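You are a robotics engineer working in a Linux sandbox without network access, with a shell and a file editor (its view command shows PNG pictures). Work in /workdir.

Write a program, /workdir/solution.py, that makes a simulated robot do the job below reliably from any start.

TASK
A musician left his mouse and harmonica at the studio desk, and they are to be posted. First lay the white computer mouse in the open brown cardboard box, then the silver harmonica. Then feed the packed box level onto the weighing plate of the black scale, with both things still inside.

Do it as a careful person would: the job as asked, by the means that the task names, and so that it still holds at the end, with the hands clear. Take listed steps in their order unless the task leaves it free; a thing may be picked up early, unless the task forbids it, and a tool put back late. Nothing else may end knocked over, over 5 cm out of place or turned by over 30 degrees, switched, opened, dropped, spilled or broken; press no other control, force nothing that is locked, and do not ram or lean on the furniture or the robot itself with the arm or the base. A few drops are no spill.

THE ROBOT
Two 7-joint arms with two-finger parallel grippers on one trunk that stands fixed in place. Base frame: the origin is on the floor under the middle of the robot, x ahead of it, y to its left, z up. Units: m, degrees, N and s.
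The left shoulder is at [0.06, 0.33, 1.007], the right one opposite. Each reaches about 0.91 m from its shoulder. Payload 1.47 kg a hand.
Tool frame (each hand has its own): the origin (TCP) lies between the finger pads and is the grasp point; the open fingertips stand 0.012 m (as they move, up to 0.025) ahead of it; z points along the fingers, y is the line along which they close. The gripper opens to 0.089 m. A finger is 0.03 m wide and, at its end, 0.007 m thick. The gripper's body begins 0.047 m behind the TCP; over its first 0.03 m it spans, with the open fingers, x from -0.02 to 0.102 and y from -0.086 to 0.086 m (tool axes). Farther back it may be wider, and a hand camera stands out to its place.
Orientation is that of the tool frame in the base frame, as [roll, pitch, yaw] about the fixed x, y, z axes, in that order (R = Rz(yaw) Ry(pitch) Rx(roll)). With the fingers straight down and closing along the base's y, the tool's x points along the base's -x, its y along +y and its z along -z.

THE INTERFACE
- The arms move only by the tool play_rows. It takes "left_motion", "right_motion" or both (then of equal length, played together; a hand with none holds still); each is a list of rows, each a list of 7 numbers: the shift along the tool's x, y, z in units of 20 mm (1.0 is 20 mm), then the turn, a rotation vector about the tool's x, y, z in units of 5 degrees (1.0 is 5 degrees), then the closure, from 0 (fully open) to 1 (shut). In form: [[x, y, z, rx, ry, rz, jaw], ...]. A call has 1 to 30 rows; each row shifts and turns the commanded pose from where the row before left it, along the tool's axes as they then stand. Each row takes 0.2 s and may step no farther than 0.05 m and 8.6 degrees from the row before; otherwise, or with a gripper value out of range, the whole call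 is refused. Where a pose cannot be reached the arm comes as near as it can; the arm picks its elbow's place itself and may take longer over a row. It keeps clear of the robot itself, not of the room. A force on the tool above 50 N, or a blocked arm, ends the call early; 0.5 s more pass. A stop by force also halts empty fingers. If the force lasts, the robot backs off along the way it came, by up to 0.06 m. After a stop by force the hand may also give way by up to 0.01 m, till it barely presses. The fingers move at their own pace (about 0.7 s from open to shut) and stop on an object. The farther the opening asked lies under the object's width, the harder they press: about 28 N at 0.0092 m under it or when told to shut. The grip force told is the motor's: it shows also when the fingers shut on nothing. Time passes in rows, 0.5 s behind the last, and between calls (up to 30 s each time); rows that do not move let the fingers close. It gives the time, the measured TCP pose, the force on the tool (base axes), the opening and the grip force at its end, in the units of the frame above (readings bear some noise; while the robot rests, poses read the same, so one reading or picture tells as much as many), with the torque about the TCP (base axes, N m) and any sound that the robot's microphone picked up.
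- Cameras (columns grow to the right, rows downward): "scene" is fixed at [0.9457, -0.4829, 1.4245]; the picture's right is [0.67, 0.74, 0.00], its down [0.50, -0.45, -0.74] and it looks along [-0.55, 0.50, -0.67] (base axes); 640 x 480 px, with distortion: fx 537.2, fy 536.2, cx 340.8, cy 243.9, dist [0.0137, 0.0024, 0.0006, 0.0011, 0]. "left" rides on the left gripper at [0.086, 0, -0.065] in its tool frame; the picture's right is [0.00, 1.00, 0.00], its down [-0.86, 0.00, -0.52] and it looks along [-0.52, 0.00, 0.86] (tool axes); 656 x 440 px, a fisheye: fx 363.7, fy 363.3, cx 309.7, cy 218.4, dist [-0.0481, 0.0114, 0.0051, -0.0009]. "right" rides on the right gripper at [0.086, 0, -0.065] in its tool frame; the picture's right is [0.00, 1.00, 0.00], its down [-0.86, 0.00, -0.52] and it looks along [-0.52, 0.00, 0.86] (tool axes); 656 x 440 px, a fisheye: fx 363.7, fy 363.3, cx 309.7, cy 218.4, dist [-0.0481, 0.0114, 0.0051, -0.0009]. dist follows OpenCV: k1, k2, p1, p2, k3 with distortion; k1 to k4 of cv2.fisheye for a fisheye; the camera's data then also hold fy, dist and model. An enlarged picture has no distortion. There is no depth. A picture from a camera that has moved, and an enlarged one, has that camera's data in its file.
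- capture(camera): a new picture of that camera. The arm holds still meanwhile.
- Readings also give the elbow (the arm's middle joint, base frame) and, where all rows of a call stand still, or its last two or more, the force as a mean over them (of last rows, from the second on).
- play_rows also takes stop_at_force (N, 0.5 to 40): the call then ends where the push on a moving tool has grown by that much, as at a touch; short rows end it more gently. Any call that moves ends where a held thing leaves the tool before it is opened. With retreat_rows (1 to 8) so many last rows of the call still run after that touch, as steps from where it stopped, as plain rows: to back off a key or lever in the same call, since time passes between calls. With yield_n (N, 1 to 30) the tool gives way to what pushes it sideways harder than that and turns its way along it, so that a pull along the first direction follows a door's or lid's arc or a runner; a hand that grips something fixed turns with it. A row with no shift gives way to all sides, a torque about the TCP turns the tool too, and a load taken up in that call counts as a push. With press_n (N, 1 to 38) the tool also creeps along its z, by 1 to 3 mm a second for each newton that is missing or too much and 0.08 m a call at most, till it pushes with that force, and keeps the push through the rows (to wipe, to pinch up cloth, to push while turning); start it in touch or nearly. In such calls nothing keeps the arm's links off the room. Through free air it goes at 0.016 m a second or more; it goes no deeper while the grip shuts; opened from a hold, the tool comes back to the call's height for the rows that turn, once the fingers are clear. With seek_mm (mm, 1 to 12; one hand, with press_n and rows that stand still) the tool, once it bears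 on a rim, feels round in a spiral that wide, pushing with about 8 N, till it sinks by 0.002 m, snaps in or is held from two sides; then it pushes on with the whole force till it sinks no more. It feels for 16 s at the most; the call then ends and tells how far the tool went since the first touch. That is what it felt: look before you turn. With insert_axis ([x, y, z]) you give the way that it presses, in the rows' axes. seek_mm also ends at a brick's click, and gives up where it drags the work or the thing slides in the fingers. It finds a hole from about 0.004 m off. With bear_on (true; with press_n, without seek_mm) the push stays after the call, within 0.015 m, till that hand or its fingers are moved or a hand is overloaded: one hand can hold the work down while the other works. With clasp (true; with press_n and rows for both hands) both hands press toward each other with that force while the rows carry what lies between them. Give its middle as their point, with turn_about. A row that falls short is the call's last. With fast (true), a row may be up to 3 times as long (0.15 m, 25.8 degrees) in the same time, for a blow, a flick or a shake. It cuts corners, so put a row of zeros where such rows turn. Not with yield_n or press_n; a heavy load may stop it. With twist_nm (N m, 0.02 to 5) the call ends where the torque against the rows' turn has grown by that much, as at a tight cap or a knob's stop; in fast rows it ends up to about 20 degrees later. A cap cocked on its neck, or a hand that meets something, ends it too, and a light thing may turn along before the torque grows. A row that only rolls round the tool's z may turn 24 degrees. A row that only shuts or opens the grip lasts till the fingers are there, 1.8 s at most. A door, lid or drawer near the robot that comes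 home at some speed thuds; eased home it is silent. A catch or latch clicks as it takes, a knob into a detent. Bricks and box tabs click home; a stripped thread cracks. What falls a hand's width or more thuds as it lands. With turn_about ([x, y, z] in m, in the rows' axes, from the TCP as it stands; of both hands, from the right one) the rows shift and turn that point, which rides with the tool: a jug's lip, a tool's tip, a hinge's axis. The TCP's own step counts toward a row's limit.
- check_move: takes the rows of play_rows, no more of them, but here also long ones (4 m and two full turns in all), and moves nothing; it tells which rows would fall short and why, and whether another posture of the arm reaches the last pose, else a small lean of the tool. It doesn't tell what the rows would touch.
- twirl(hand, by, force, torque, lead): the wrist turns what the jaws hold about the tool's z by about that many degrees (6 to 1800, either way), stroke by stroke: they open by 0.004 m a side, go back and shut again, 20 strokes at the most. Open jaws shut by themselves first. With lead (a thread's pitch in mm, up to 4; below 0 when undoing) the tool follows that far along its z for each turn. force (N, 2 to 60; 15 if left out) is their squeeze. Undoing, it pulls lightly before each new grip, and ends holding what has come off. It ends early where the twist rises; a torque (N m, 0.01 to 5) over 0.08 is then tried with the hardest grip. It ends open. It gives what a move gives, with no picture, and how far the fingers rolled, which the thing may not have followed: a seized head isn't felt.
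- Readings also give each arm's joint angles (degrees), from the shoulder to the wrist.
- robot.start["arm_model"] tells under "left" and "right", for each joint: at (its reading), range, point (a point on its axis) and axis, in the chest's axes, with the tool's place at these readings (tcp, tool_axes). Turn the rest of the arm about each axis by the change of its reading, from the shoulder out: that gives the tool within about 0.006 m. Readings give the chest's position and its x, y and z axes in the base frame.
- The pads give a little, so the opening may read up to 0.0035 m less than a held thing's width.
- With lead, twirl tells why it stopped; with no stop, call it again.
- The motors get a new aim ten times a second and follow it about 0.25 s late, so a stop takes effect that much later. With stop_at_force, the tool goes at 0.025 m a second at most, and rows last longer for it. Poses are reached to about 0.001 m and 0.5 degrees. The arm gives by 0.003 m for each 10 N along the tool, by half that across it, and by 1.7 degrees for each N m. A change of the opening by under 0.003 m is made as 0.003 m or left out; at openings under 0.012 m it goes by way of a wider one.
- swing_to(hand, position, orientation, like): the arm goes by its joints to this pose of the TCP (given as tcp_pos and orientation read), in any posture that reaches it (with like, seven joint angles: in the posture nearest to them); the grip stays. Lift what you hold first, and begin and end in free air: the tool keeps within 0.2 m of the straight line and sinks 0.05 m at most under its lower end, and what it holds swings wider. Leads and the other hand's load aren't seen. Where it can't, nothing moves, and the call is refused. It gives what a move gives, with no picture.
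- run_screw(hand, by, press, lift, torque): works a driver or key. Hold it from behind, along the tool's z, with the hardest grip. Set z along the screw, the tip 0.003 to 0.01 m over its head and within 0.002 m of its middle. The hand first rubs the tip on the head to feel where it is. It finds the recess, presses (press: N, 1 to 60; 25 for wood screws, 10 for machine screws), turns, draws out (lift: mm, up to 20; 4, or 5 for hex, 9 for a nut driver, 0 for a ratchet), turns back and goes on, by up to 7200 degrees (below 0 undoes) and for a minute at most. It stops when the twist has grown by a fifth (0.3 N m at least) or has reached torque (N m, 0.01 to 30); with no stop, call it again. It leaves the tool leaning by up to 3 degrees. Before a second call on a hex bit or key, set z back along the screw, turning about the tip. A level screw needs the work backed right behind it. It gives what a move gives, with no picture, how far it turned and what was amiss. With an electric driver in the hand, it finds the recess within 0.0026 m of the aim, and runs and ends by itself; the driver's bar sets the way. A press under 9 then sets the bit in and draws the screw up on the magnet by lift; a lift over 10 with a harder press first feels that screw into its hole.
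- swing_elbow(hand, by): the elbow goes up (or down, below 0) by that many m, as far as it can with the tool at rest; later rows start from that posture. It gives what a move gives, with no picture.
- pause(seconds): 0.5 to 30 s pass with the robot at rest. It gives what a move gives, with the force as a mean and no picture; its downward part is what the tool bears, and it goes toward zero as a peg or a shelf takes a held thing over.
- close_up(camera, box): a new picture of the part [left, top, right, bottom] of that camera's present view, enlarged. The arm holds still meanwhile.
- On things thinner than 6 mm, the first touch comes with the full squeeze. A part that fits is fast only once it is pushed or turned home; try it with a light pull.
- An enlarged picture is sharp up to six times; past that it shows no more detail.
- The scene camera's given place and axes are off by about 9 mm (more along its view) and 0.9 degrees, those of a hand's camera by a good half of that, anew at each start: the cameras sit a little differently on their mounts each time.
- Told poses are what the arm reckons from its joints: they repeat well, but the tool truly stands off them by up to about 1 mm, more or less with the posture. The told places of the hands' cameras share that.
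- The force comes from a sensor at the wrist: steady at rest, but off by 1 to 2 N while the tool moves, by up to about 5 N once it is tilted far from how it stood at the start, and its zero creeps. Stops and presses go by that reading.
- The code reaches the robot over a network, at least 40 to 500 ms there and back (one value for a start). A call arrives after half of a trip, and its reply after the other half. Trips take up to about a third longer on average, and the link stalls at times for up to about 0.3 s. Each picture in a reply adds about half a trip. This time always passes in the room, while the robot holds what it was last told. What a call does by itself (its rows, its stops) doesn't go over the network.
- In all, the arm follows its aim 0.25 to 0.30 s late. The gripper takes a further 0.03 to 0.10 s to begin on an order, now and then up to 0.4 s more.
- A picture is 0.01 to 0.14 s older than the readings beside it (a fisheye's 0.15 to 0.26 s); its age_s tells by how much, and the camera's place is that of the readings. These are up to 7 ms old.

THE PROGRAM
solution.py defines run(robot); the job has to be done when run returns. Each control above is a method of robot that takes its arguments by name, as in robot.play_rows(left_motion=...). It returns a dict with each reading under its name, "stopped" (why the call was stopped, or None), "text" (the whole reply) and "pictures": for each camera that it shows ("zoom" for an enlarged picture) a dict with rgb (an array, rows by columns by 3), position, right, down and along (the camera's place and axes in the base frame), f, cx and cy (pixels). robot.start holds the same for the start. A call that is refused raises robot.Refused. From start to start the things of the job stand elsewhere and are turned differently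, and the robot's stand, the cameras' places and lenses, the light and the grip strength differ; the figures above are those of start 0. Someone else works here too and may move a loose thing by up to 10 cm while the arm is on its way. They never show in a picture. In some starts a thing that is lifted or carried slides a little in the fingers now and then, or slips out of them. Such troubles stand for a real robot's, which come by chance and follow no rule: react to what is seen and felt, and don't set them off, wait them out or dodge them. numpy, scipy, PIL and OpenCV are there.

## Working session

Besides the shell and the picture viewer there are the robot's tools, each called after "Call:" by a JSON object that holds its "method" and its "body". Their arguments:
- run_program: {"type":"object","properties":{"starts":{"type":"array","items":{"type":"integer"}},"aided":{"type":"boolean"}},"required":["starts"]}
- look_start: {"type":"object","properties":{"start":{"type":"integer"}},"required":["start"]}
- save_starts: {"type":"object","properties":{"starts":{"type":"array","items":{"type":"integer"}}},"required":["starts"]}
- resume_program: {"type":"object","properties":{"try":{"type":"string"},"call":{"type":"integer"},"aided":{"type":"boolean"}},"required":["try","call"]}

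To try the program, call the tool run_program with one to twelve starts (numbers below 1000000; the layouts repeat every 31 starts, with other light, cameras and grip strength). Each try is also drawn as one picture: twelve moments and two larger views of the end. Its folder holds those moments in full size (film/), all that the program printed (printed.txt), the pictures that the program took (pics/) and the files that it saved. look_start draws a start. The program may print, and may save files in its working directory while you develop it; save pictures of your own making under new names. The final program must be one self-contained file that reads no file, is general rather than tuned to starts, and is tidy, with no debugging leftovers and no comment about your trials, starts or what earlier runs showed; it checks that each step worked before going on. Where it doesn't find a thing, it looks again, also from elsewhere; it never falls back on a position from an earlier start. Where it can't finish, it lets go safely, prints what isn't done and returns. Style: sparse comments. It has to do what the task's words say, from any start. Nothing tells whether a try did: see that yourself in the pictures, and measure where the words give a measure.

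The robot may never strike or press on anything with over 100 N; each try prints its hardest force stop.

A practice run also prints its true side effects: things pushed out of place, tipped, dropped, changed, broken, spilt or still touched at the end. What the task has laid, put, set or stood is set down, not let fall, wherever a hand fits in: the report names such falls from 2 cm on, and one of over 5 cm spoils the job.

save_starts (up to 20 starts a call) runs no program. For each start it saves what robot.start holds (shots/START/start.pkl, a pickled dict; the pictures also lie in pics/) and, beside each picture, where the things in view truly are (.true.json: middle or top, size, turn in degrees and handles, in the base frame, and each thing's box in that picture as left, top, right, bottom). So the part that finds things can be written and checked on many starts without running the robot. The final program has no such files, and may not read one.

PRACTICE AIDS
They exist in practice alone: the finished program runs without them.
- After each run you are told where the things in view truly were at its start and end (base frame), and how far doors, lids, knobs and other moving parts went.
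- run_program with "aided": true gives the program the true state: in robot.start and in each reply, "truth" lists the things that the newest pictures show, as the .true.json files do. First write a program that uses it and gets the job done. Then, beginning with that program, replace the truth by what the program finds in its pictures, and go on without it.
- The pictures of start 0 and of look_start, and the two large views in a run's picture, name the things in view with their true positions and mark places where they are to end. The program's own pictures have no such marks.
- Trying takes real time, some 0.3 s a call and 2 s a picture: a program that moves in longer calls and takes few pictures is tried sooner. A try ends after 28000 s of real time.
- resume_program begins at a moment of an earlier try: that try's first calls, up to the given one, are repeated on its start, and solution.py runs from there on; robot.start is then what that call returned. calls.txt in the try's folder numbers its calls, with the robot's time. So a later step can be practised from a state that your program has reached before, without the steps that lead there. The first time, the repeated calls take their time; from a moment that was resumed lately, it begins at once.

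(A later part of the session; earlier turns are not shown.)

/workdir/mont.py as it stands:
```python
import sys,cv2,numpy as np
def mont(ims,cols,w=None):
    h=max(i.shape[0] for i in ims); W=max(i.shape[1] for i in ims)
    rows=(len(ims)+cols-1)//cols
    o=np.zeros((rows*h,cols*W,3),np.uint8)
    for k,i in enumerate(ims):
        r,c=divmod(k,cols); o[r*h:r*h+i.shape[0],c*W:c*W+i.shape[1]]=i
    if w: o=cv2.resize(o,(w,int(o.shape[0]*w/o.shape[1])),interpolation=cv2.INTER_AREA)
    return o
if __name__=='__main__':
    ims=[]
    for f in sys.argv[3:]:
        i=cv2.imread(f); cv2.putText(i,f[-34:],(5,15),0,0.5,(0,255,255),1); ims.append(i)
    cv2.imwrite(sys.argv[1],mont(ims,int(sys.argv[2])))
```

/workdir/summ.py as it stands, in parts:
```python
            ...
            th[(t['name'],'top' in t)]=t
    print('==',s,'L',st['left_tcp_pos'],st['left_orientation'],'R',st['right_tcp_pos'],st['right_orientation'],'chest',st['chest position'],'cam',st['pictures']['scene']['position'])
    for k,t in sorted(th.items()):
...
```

View /workdir/v/a.png

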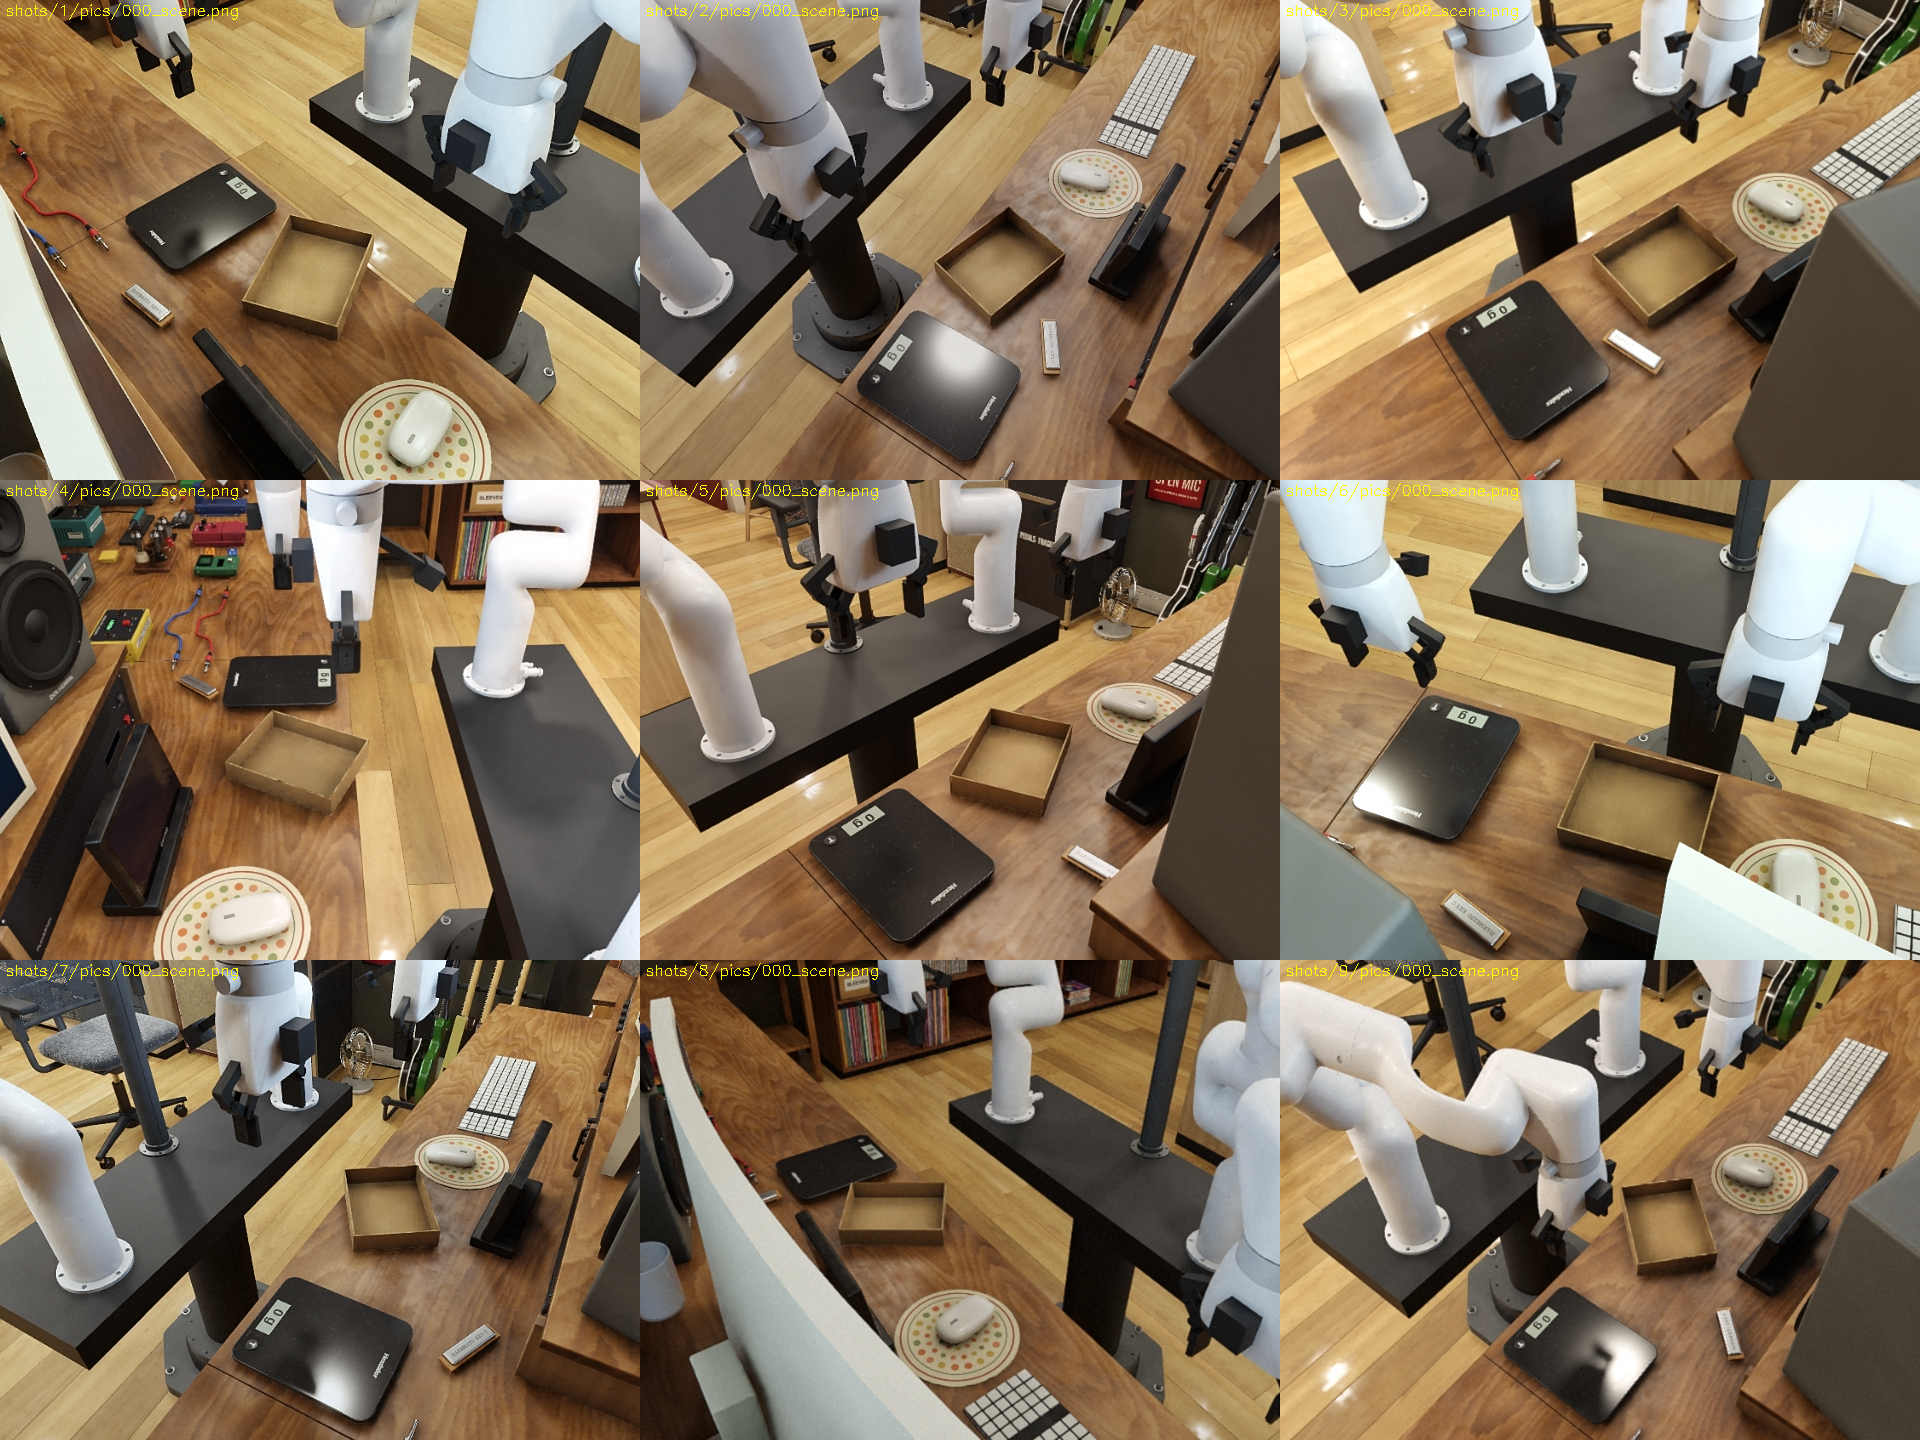

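View /workdir/v/b.png

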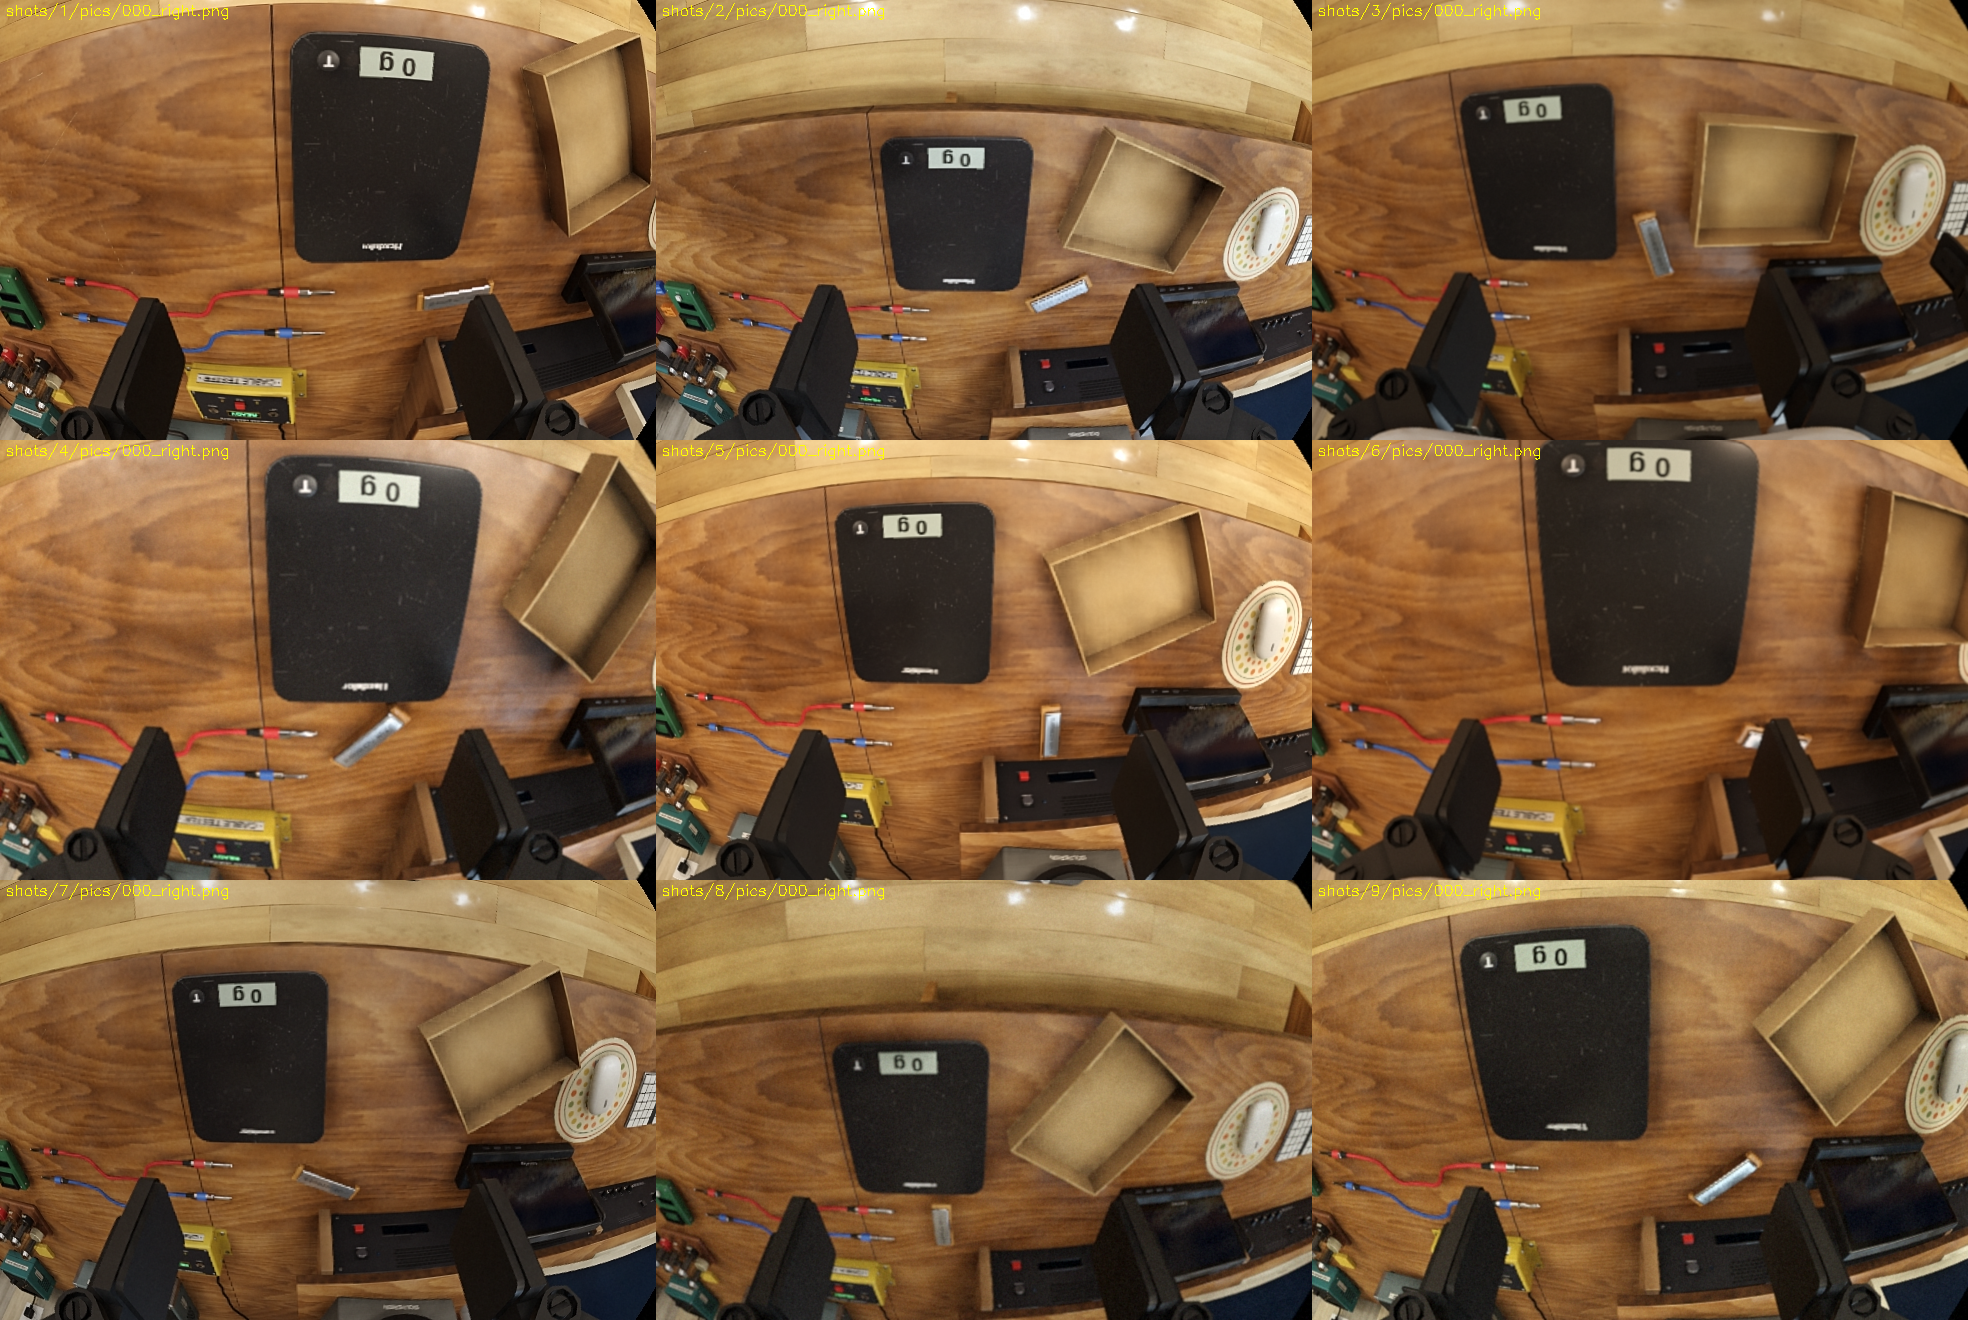

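```bash
cd /workdir; cat > cam.py <<'E'
import numpy as np,cv2,pickle,json
def load(s): return pickle.load(open(f'shots/{s}/start.pkl','rb'))
def truth(s):
    th={}
    for c in ['scene','right','left']:
        for t in json.load(open(f'shots/{s}/pics/000_{c}.true.json'))['things']:
            th[t['name']+('_top' if 'top' in t else '')]=t
    return th
def project(p,P):
    P=np.asarray(P,float); d=P-p['position']
    x,y,z=d@p['right'],d@p['down'],d@p['along']
    k=p.get('dist')
    if p.get('model')=='fisheye':
        r=np.hypot(x,y)+1e-12; t=np.arctan2(r,z); t2=t*t
        td=t*(1+t2*(k[0]+t2*(k[1]+t2*(k[2]+t2*k[3]))))
        a,b=td*x/r,td*y/r
    else:
        a,b=x/z,y/z
        if k is not None:
            r2=a*a+b*b; g=1+r2*(k[0]+r2*(k[1]+r2*k[4]))
            a,b=a*g+2*k[2]*a*b+k[3]*(r2+2*a*a), b*g+k[2]*(r2+2*b*b)+2*k[3]*a*b
    return np.stack([p['cx']+p['f']*a,p['cy']+p.get('fy',p['f'])*b],-1)
E
python3 - <<'E'
from cam import *
from mont import mont
ims=[]
for s,h in [(4,'left'),(6,'left'),(6,'right'),(1,'left'),(2,'right'),(14,'left'),(19,'left'),(11,'left'),(12,'right')]:
    st=load(s);p=st['pictures']['scene'];t=np.array(st[h+'_tcp_pos'])
    c=project(p,t+[0,0,0.09]);im=p['rgb'][:,:,::-1].copy()
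    S=2.4
    M=np.array([[S,0,300-S*c[0]],[0,S,280-S*c[1]]])
    o=cv2.warpAffine(im,M,(600,560),flags=cv2.INTER_CUBIC)
    for q,col in [(t,(0,0,255)),(st['pictures'][h]['position'],(0,255,0)),(t+[0,0,.15],(255,0,0))]:
        u=M@np.r_[project(p,q),1];cv2.circle(o,tuple(int(v) for v in u),4,col,-1)
    cv2.putText(o,f'{s} {h} {p["position"]-t}',(5,15),0,.5,(0,255,255))
    ims.append(o)
cv2.imwrite('v/a.png',mont(ims,3))
E
```

```text
(no output)
```

View /workdir/v/a.png

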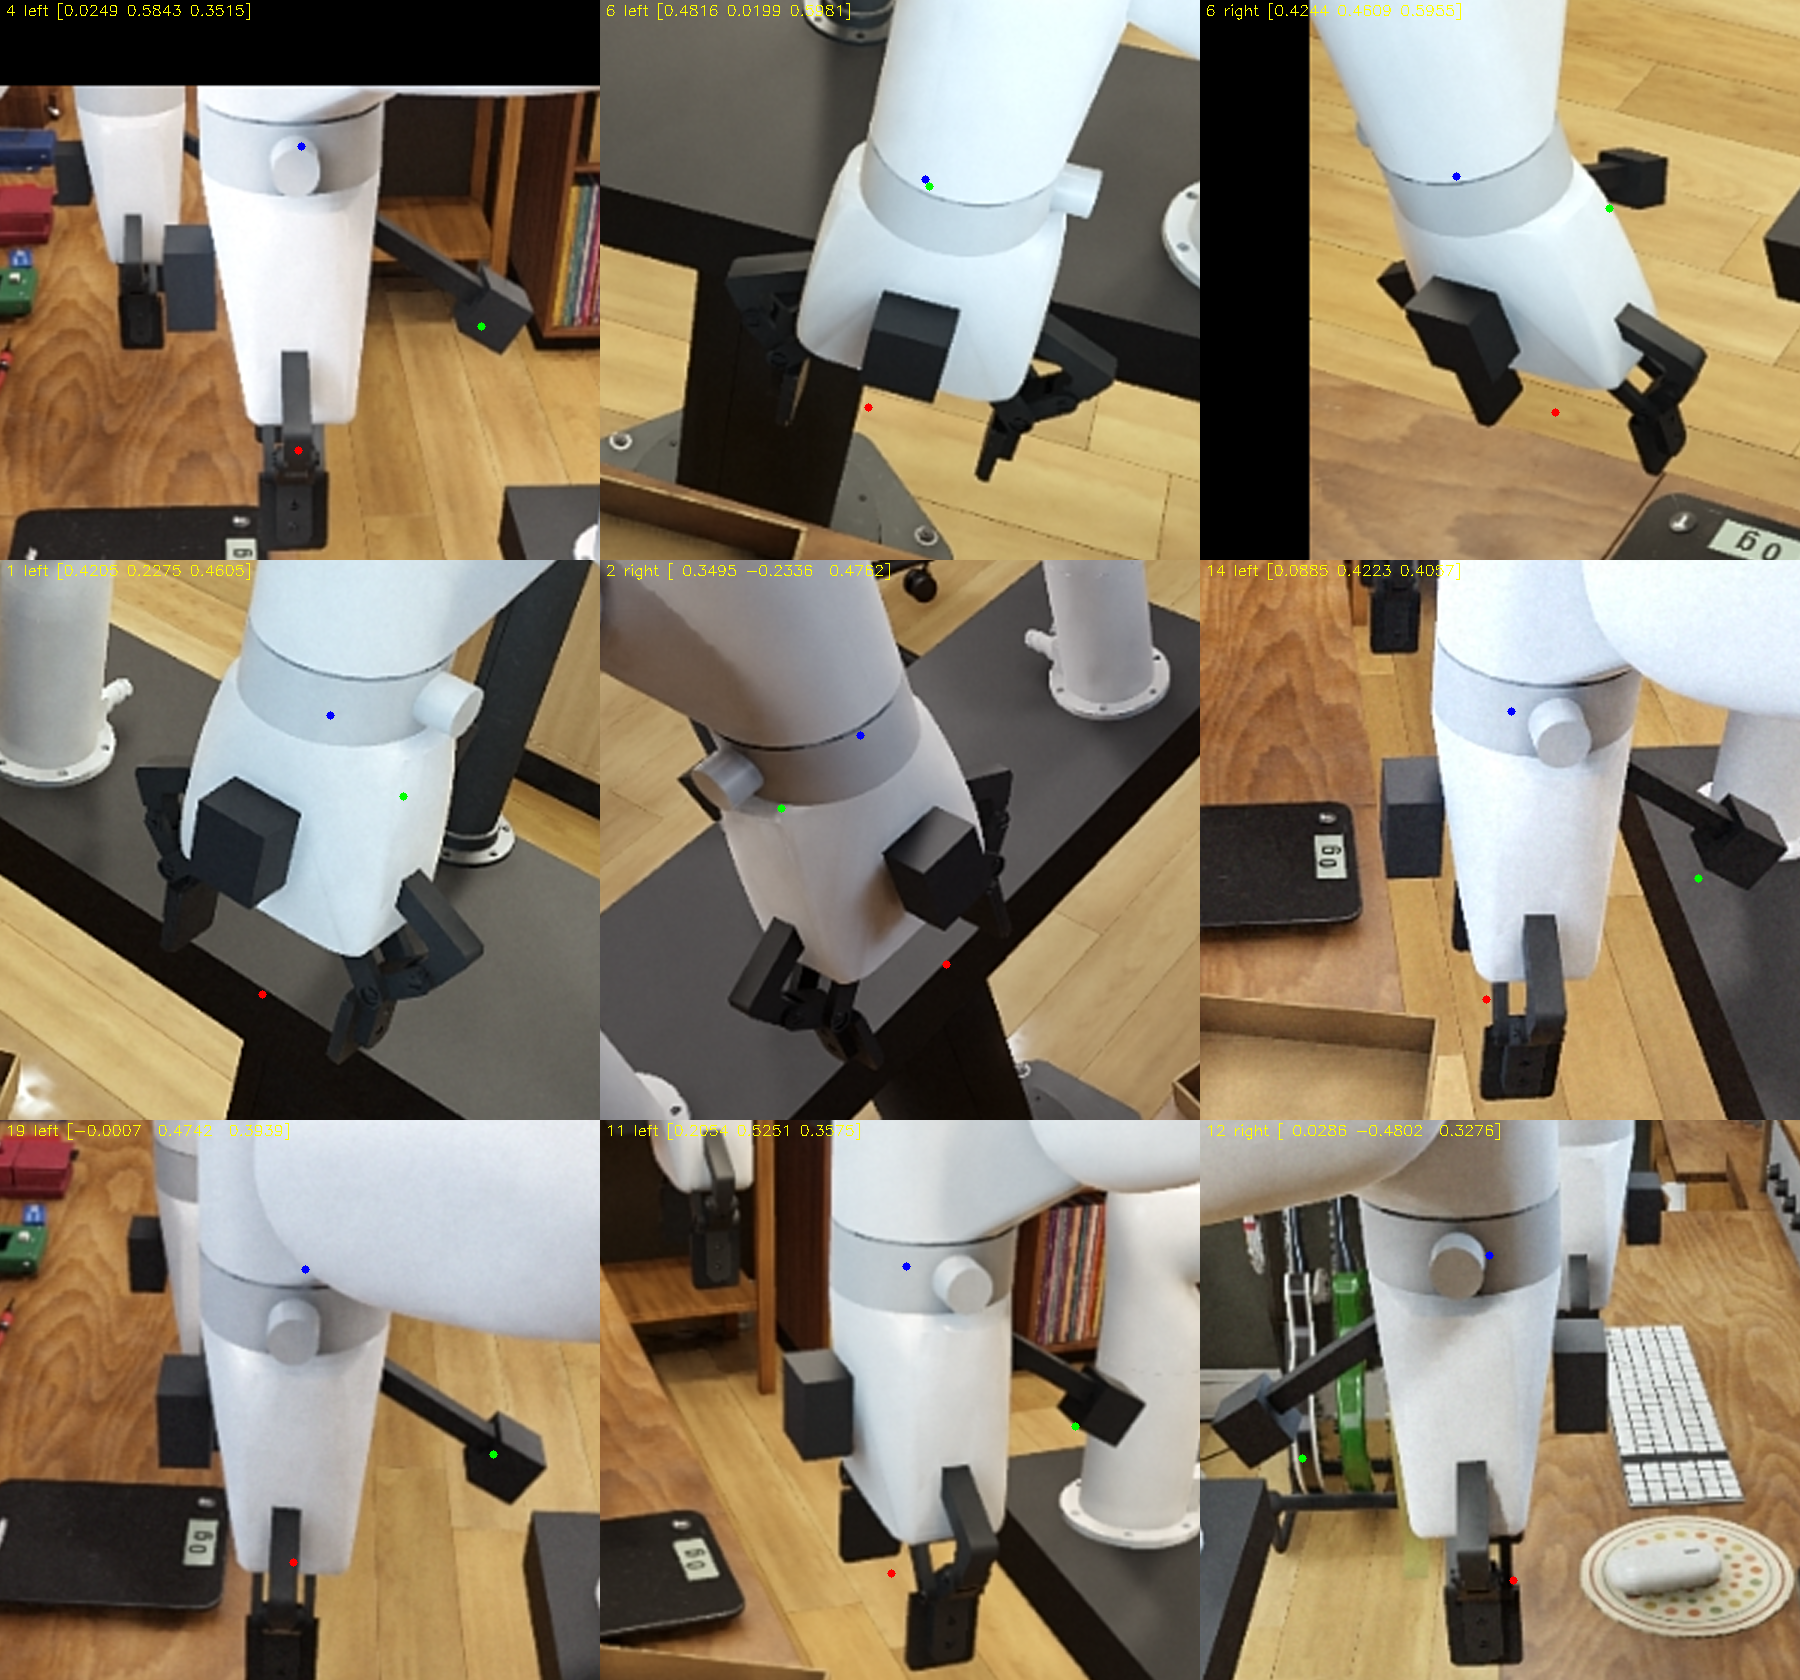

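```bash
cd /workdir; python3 - <<'E'
from cam import *
for s in range(31):
    st=load(s);t=truth(s);h=t['harmonica']
    d=np.array(h['centre'][:2])-[.06,-.33]
    az=np.degrees(np.arctan2(d[1],d[0]))
    sc=t['kitchen scale']['centre']
    print(s,st['left_joint angles'],st['right_joint angles'],'r=%.3f'%np.hypot(*d),'rel %.0f'%((h['yaw']-az+90)%180-90), 'desk-rel %.3f %.3f'%(h['centre'][0]-sc[0]+.55,h['centre'][1]-sc[1]-.25), 'f',st['pictures']['right']['f'],st['pictures']['right']['cx'],st['pictures']['right']['cy'])
E
python3 mont.py v/a.png 3 shots/{12,14,16,17,18,23,26,28,29}/pics/000_right.png
```

```text
0 [92.9, -38.3, -64.6, 118.8, -34.5, 81.7, -140.2] [46.2, -16.4, -8.6, 115.3, -2.5, 81.0, -141.7] r=0.720 rel 64 desk-rel 0.720 -0.043 f 363.7 309.7 218.4
1 [40.1, -13.4, -13.7, 116.1, -3.2, 77.0, -152.5] [-92.8, -23.9, 77.2, 113.3, 24.3, 73.8, 156.0] r=0.673 rel 86 desk-rel 0.720 -0.146 f 363.7 309.7 218.4
2 [49.3, -13.1, -21.6, 117.3, -4.8, 74.9, -150.6] [64.4, -31.8, -36.0, 121.2, -18.1, 85.6, -145.8] r=0.656 rel -79 desk-rel 0.676 -0.103 f 363.7 309.7 218.4
3 [27.4, -2.3, 4.1, 115.0, 0.2, 67.3, -148.6] [79.4, -33.0, -45.5, 119.6, -23.0, 85.3, -139.1] r=0.557 rel -0 desk-rel 0.643 -0.117 f 363.7 309.7 218.4
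4 [35.9, -9.2, 4.2, 108.8, 0.8, 80.4, -140.1] [78.5, -33.4, -68.4, 122.5, -32.3, 74.0, -156.1] r=0.606 rel -44 desk-rel 0.715 -0.240 f 363.7 309.7 218.4
5 [40.2, -10.5, -12.8, 119.1, -2.5, 71.1, -151.6] [82.3, -34.6, -49.8, 114.9, -25.7, 89.3, -141.5] r=0.674 rel -12 desk-rel 0.751 -0.071 f 363.7 309.7 218.4
6 [15.8, 1.5, 9.9, 113.5, -0.3, 65.0, -154.1] [105.2, -35.8, -87.2, 108.7, -37.0, 76.5, -151.4] r=0.710 rel 59 desk-rel 0.745 -0.095 f 363.7 309.7 218.4
7 [41.1, -8.2, -11.8, 112.0, -1.8, 76.1, -150.2] [77.7, -37.6, -43.2, 119.3, -24.7, 89.9, -138.8] r=0.639 rel 52 desk-rel 0.737 -0.158 f 363.7 309.7 218.4
8 [7.0, 10.5, -44.1, 101.9, 7.8, 70.6, 140.9] [74.8, -40.6, -43.0, 125.4, -26.3, 87.0, -138.9] r=0.678 rel -3 desk-rel 0.736 -0.224 f 363.7 309.7 218.4
9 [39.6, -11.9, -13.4, 122.9, -2.9, 68.7, -152.4] [68.4, -26.2, -52.1, 122.5, -21.1, 75.3, -155.1] r=0.642 rel -60 desk-rel 0.731 -0.067 f 363.7 309.7 218.4
10 [9.4, 6.0, 11.8, 108.4, -1.3, 65.8, -158.3] [76.4, -38.9, -43.3, 122.8, -25.5, 87.8, -138.8] r=0.619 rel -27 desk-rel 0.722 -0.187 f 363.7 309.7 218.4
11 [31.8, -6.1, -2.8, 118.2, -0.2, 67.9, -150.8] [65.7, -26.3, -49.0, 121.1, -20.1, 77.6, -155.7] r=0.670 rel 3 desk-rel 0.728 -0.229 f 363.7 309.7 218.4
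12 [19.8, 0.2, 7.9, 105.1, 0.0, 74.7, -152.4] [80.6, -32.8, -49.5, 114.6, -24.2, 88.5, -143.2] r=0.702 rel -44 desk-rel 0.705 -0.004 f 363.7 309.7 218.4
13 [-26.1, 7.6, -14.3, 91.5, 1.9, 81.0, 139.5] [81.7, -29.3, -47.0, 116.9, -21.1, 84.4, -139.2] r=0.698 rel 62 desk-rel 0.735 -0.104 f 363.7 309.7 218.4
14 [70.4, -31.3, -41.2, 124.8, -20.3, 80.5, -142.8] [65.9, -21.5, -37.1, 121.1, -13.1, 76.7, -146.2] r=0.691 rel -59 desk-rel 0.673 -0.011 f 363.7 309.7 218.4
15 [53.7, -17.9, -15.3, 115.6, -4.7, 81.7, -140.3] [86.1, -26.6, -75.4, 118.3, -27.3, 71.1, -158.1] r=0.695 rel -62 desk-rel 0.755 -0.225 f 363.7 309.7 218.4
16 [76.5, -17.2, -50.6, 119.1, -13.9, 72.6, -148.7] [105.3, -26.4, -79.2, 116.6, -27.7, 70.9, -142.9] r=0.728 rel 31 desk-rel 0.762 -0.136 f 363.7 309.7 218.4
17 [37.5, -10.4, -11.1, 124.7, -2.2, 65.6, -152.5] [64.7, -30.2, -36.0, 120.3, -17.3, 85.2, -145.9] r=0.743 rel 43 desk-rel 0.780 -0.145 f 363.7 309.7 218.4
18 [27.7, -4.2, 3.0, 109.1, 0.2, 75.1, -149.4] [73.9, -40.9, -41.5, 123.5, -25.7, 89.5, -139.6] r=0.713 rel -2 desk-rel 0.753 -0.111 f 363.7 309.7 218.4
19 [36.4, -10.2, 3.1, 110.6, 0.5, 79.6, -140.7] [85.8, -37.1, -58.5, 126.7, -31.8, 76.9, -138.7] r=0.625 rel 39 desk-rel 0.663 -0.065 f 363.7 309.7 218.4
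20 [47.6, -11.1, -20.5, 124.1, -4.2, 66.4, -150.8] [87.9, -41.9, -50.1, 122.4, -30.9, 87.9, -132.5] r=0.702 rel -58 desk-rel 0.762 -0.069 f 363.7 309.7 218.4
21 [38.7, -16.6, -14.9, 125.9, -4.5, 70.2, -154.1] [110.9, -37.4, -86.5, 100.1, -37.6, 84.1, -150.2] r=0.632 rel -29 desk-rel 0.670 -0.114 f 363.7 309.7 218.4
22 [39.1, -16.8, -14.4, 117.8, -4.2, 78.5, -153.9] [80.5, -30.5, -48.2, 123.3, -22.7, 79.0, -138.9] r=0.620 rel 48 desk-rel 0.716 -0.147 f 363.7 309.7 218.4
23 [66.7, -35.0, -38.4, 125.5, -21.0, 83.7, -143.9] [47.6, -19.4, -11.0, 118.9, -3.7, 80.1, -142.1] r=0.820 rel 89 desk-rel 0.788 -0.171 f 363.7 309.7 218.4
24 [51.9, -7.9, -21.9, 114.5, -3.1, 72.8, -148.8] [81.0, -31.5, -47.6, 121.4, -23.0, 81.6, -138.5] r=0.656 rel -76 desk-rel 0.673 -0.047 f 363.7 309.7 218.4
25 [41.5, -10.6, -13.6, 116.1, -2.6, 74.3, -151.3] [77.5, -37.8, -43.0, 119.4, -24.9, 90.0, -138.9] r=0.633 rel 61 desk-rel 0.738 -0.153 f 363.7 309.7 218.4
26 [24.1, 3.5, 12.0, 106.9, -0.8, 69.7, -143.7] [-65.0, -39.9, 49.7, 126.1, 29.4, 83.1, 153.7] r=0.528 rel 43 desk-rel 0.774 -0.158 f 363.7 309.7 218.4
27 [32.2, -6.2, -2.6, 113.4, -0.3, 72.7, -150.5] [75.5, -23.0, -58.4, 123.7, -20.7, 70.0, -153.4] r=0.684 rel 52 desk-rel 0.714 -0.080 f 363.7 309.7 218.4
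28 [39.2, -14.0, -14.1, 125.0, -3.6, 68.6, -153.2] [-60.6, 36.4, 87.0, 100.6, -37.0, 79.8, -146.7] r=0.743 rel 19 desk-rel 0.767 -0.053 f 363.7 309.7 218.4
29 [13.4, 3.6, 16.5, 106.6, -1.1, 70.1, -149.9] [-60.4, -26.8, 42.2, 121.2, 17.9, 79.9, 155.3] r=0.676 rel 24 desk-rel 0.755 -0.028 f 363.7 309.7 218.4
30 [39.2, -15.4, -14.4, 123.3, -4.1, 71.6, -153.4] [100.1, -44.5, -67.3, 121.7, -40.8, 81.6, -132.4] r=0.691 rel -9 desk-rel 0.728 -0.102 f 363.7 309.7 218.4
```

View /workdir/v/a.png

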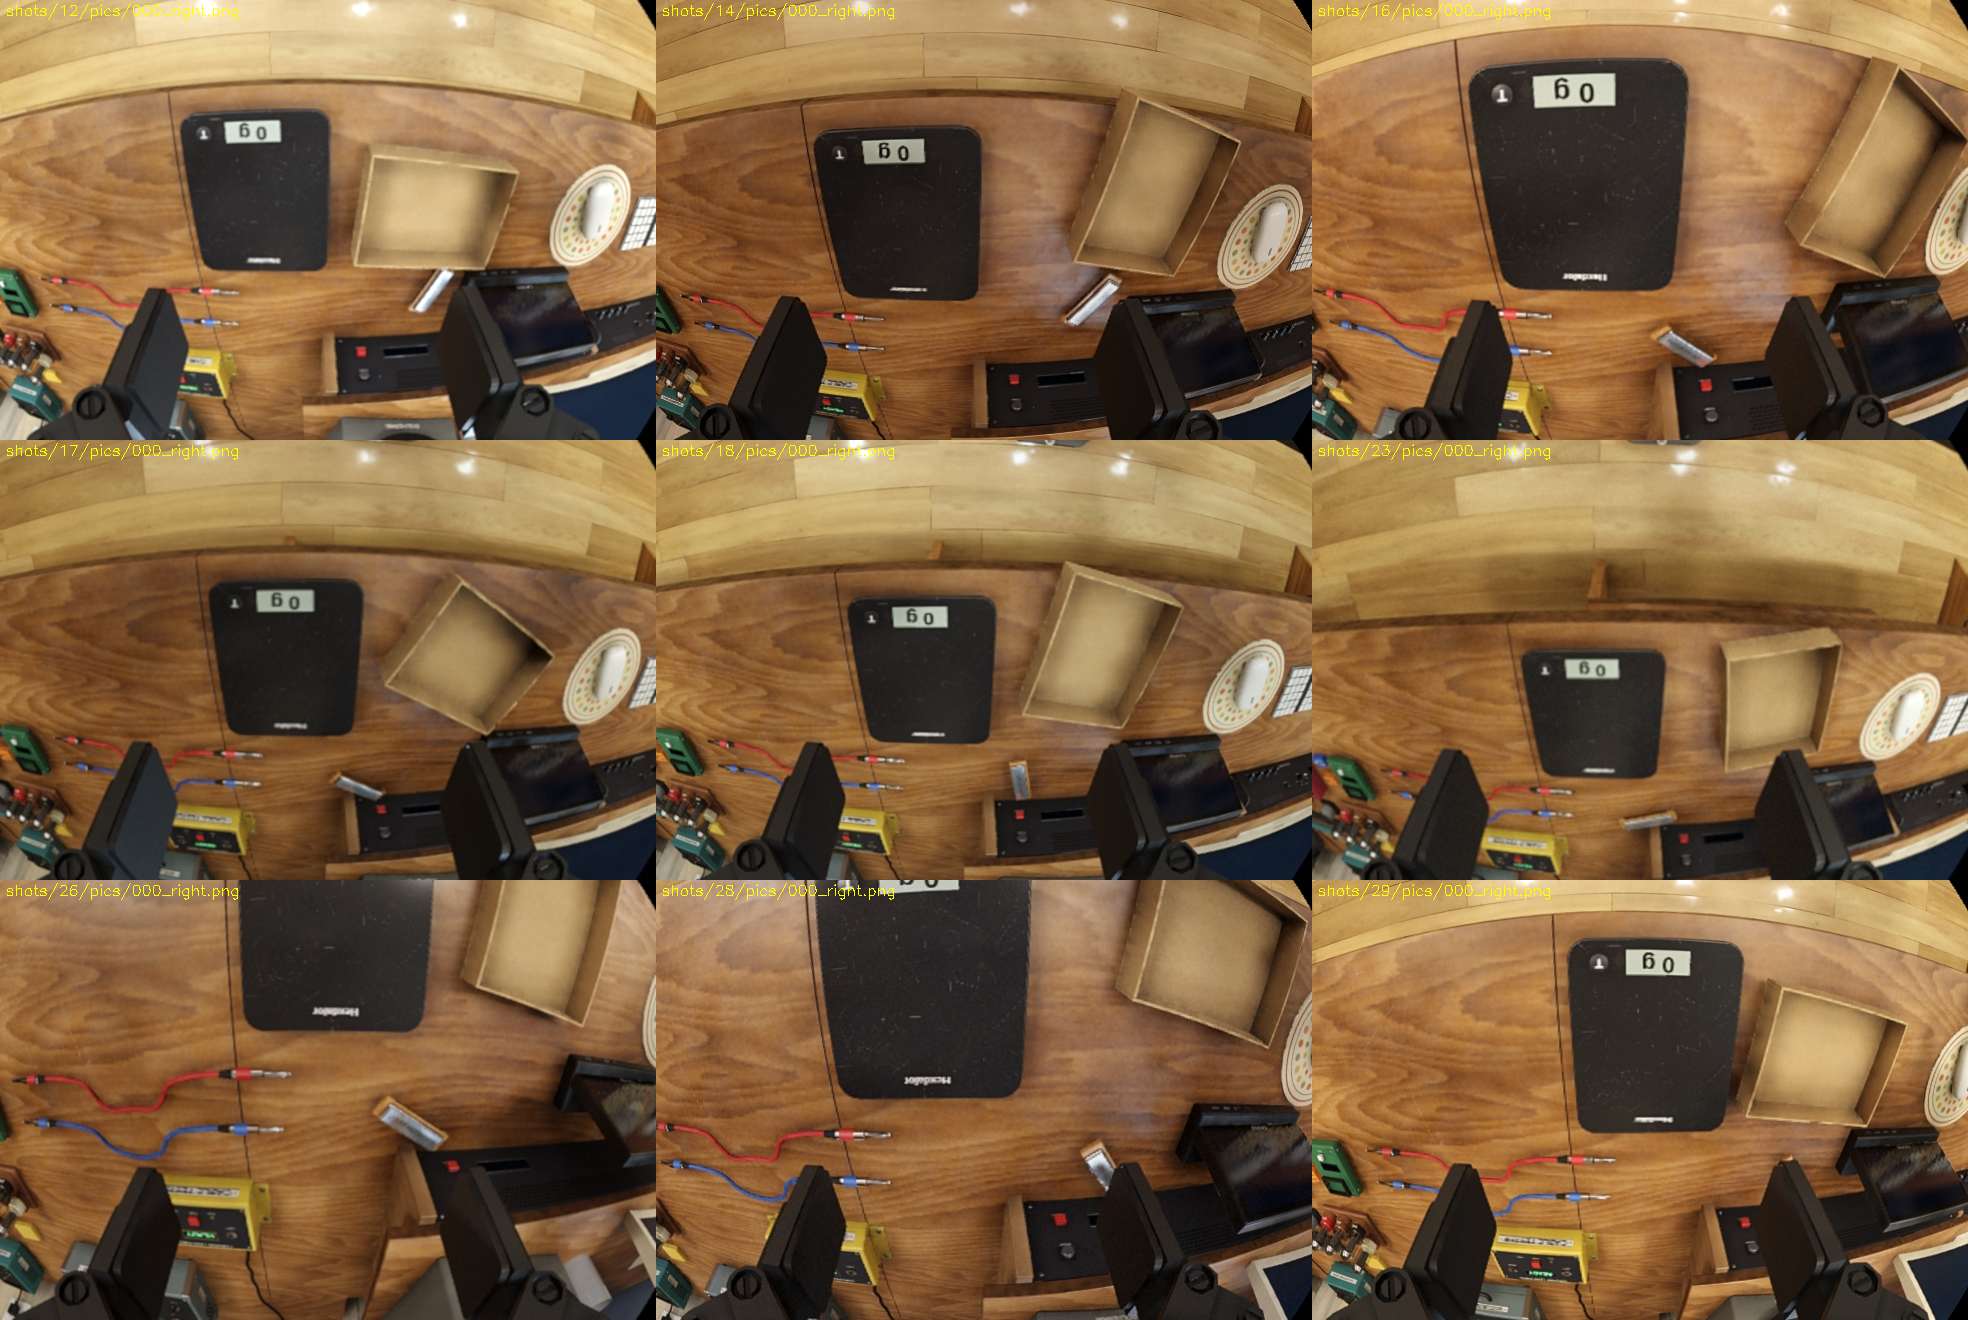

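```bash
cd /workdir; cat > sweep.py <<'E'
from cam import *
from mont import mont
D=[]
for s in range(31):
    st=load(s);t=truth(s);sc=t['kitchen scale']['centre']
    off=np.array([sc[0]-.55,sc[1]+.25,0])
    for c in ['left','right','scene']: D.append((st['pictures'][c],off,c))
def med(P,cams=('left','right')):
    L=[]
    for p,off,c in D:
        if c not in cams: continue
        uv=project(p,P+off).astype(np.float32)
        im=cv2.remap(p['rgb'],uv[...,0],uv[...,1],cv2.INTER_LINEAR).astype(np.float32)
        h,w=p['rgb'].shape[:2]
        bad=(uv[...,0]<0)|(uv[...,0]>w-1)|(uv[...,1]<0)|(uv[...,1]>h-1)
        if c!='scene': bad|=(uv[...,1]>285)&(((uv[...,0]>50)&(uv[...,0]<205))|((uv[...,0]>430)&(uv[...,0]<600)))
        im[bad]=np.nan;L.append(im)
    return np.nan_to_num(np.nanmean(L,0)).astype(np.uint8)[:,:,::-1].copy()
def top(z,cams=('left','right')):
    xs=np.arange(1.05,.35,-.001);ys=np.arange(.45,-.5,-.001)
    P=np.stack(np.broadcast_arrays(xs[:,None],ys[None],z),-1)
    o=med(P,cams)
    for x in np.arange(.4,1.05,.05):
        r=int(round((1.05-x)*1000));o[r,::4]=(0,255,255);cv2.putText(o,'%.2f'%x,(0,r),0,.4,(0,255,255))
    for y in np.arange(-.45,.45,.05):
        c=int(round((.45-y)*1000));o[::4,c]=(0,255,255);cv2.putText(o,'%.2f'%y,(c-15,10),0,.35,(0,255,255))
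    return o
def front(x,cams=('left','right')):
    zs=np.arange(1.3,.6,-.001);ys=np.arange(.45,-.5,-.001)
    P=np.stack(np.broadcast_arrays(x,ys[None],zs[:,None]),-1)
    o=med(P,cams)
    for z in np.arange(.65,1.3,.05):
        r=int(round((1.3-z)*1000));o[r,::4]=(0,255,255);cv2.putText(o,'%.2f'%z,(0,r),0,.4,(0,255,255))
    for y in np.arange(-.45,.45,.05):
        c=int(round((.45-y)*1000));o[::4,c]=(0,255,255);cv2.putText(o,'%.2f'%y,(c-15,10),0,.35,(0,255,255))
    return o
if __name__=='__main__':
    cv2.imwrite('v/a.png',mont([top(.76),top(.897),top(.917),front(.818)],2))
E
python3 sweep.py 2>/dev/null
```

```text
(no output)
```

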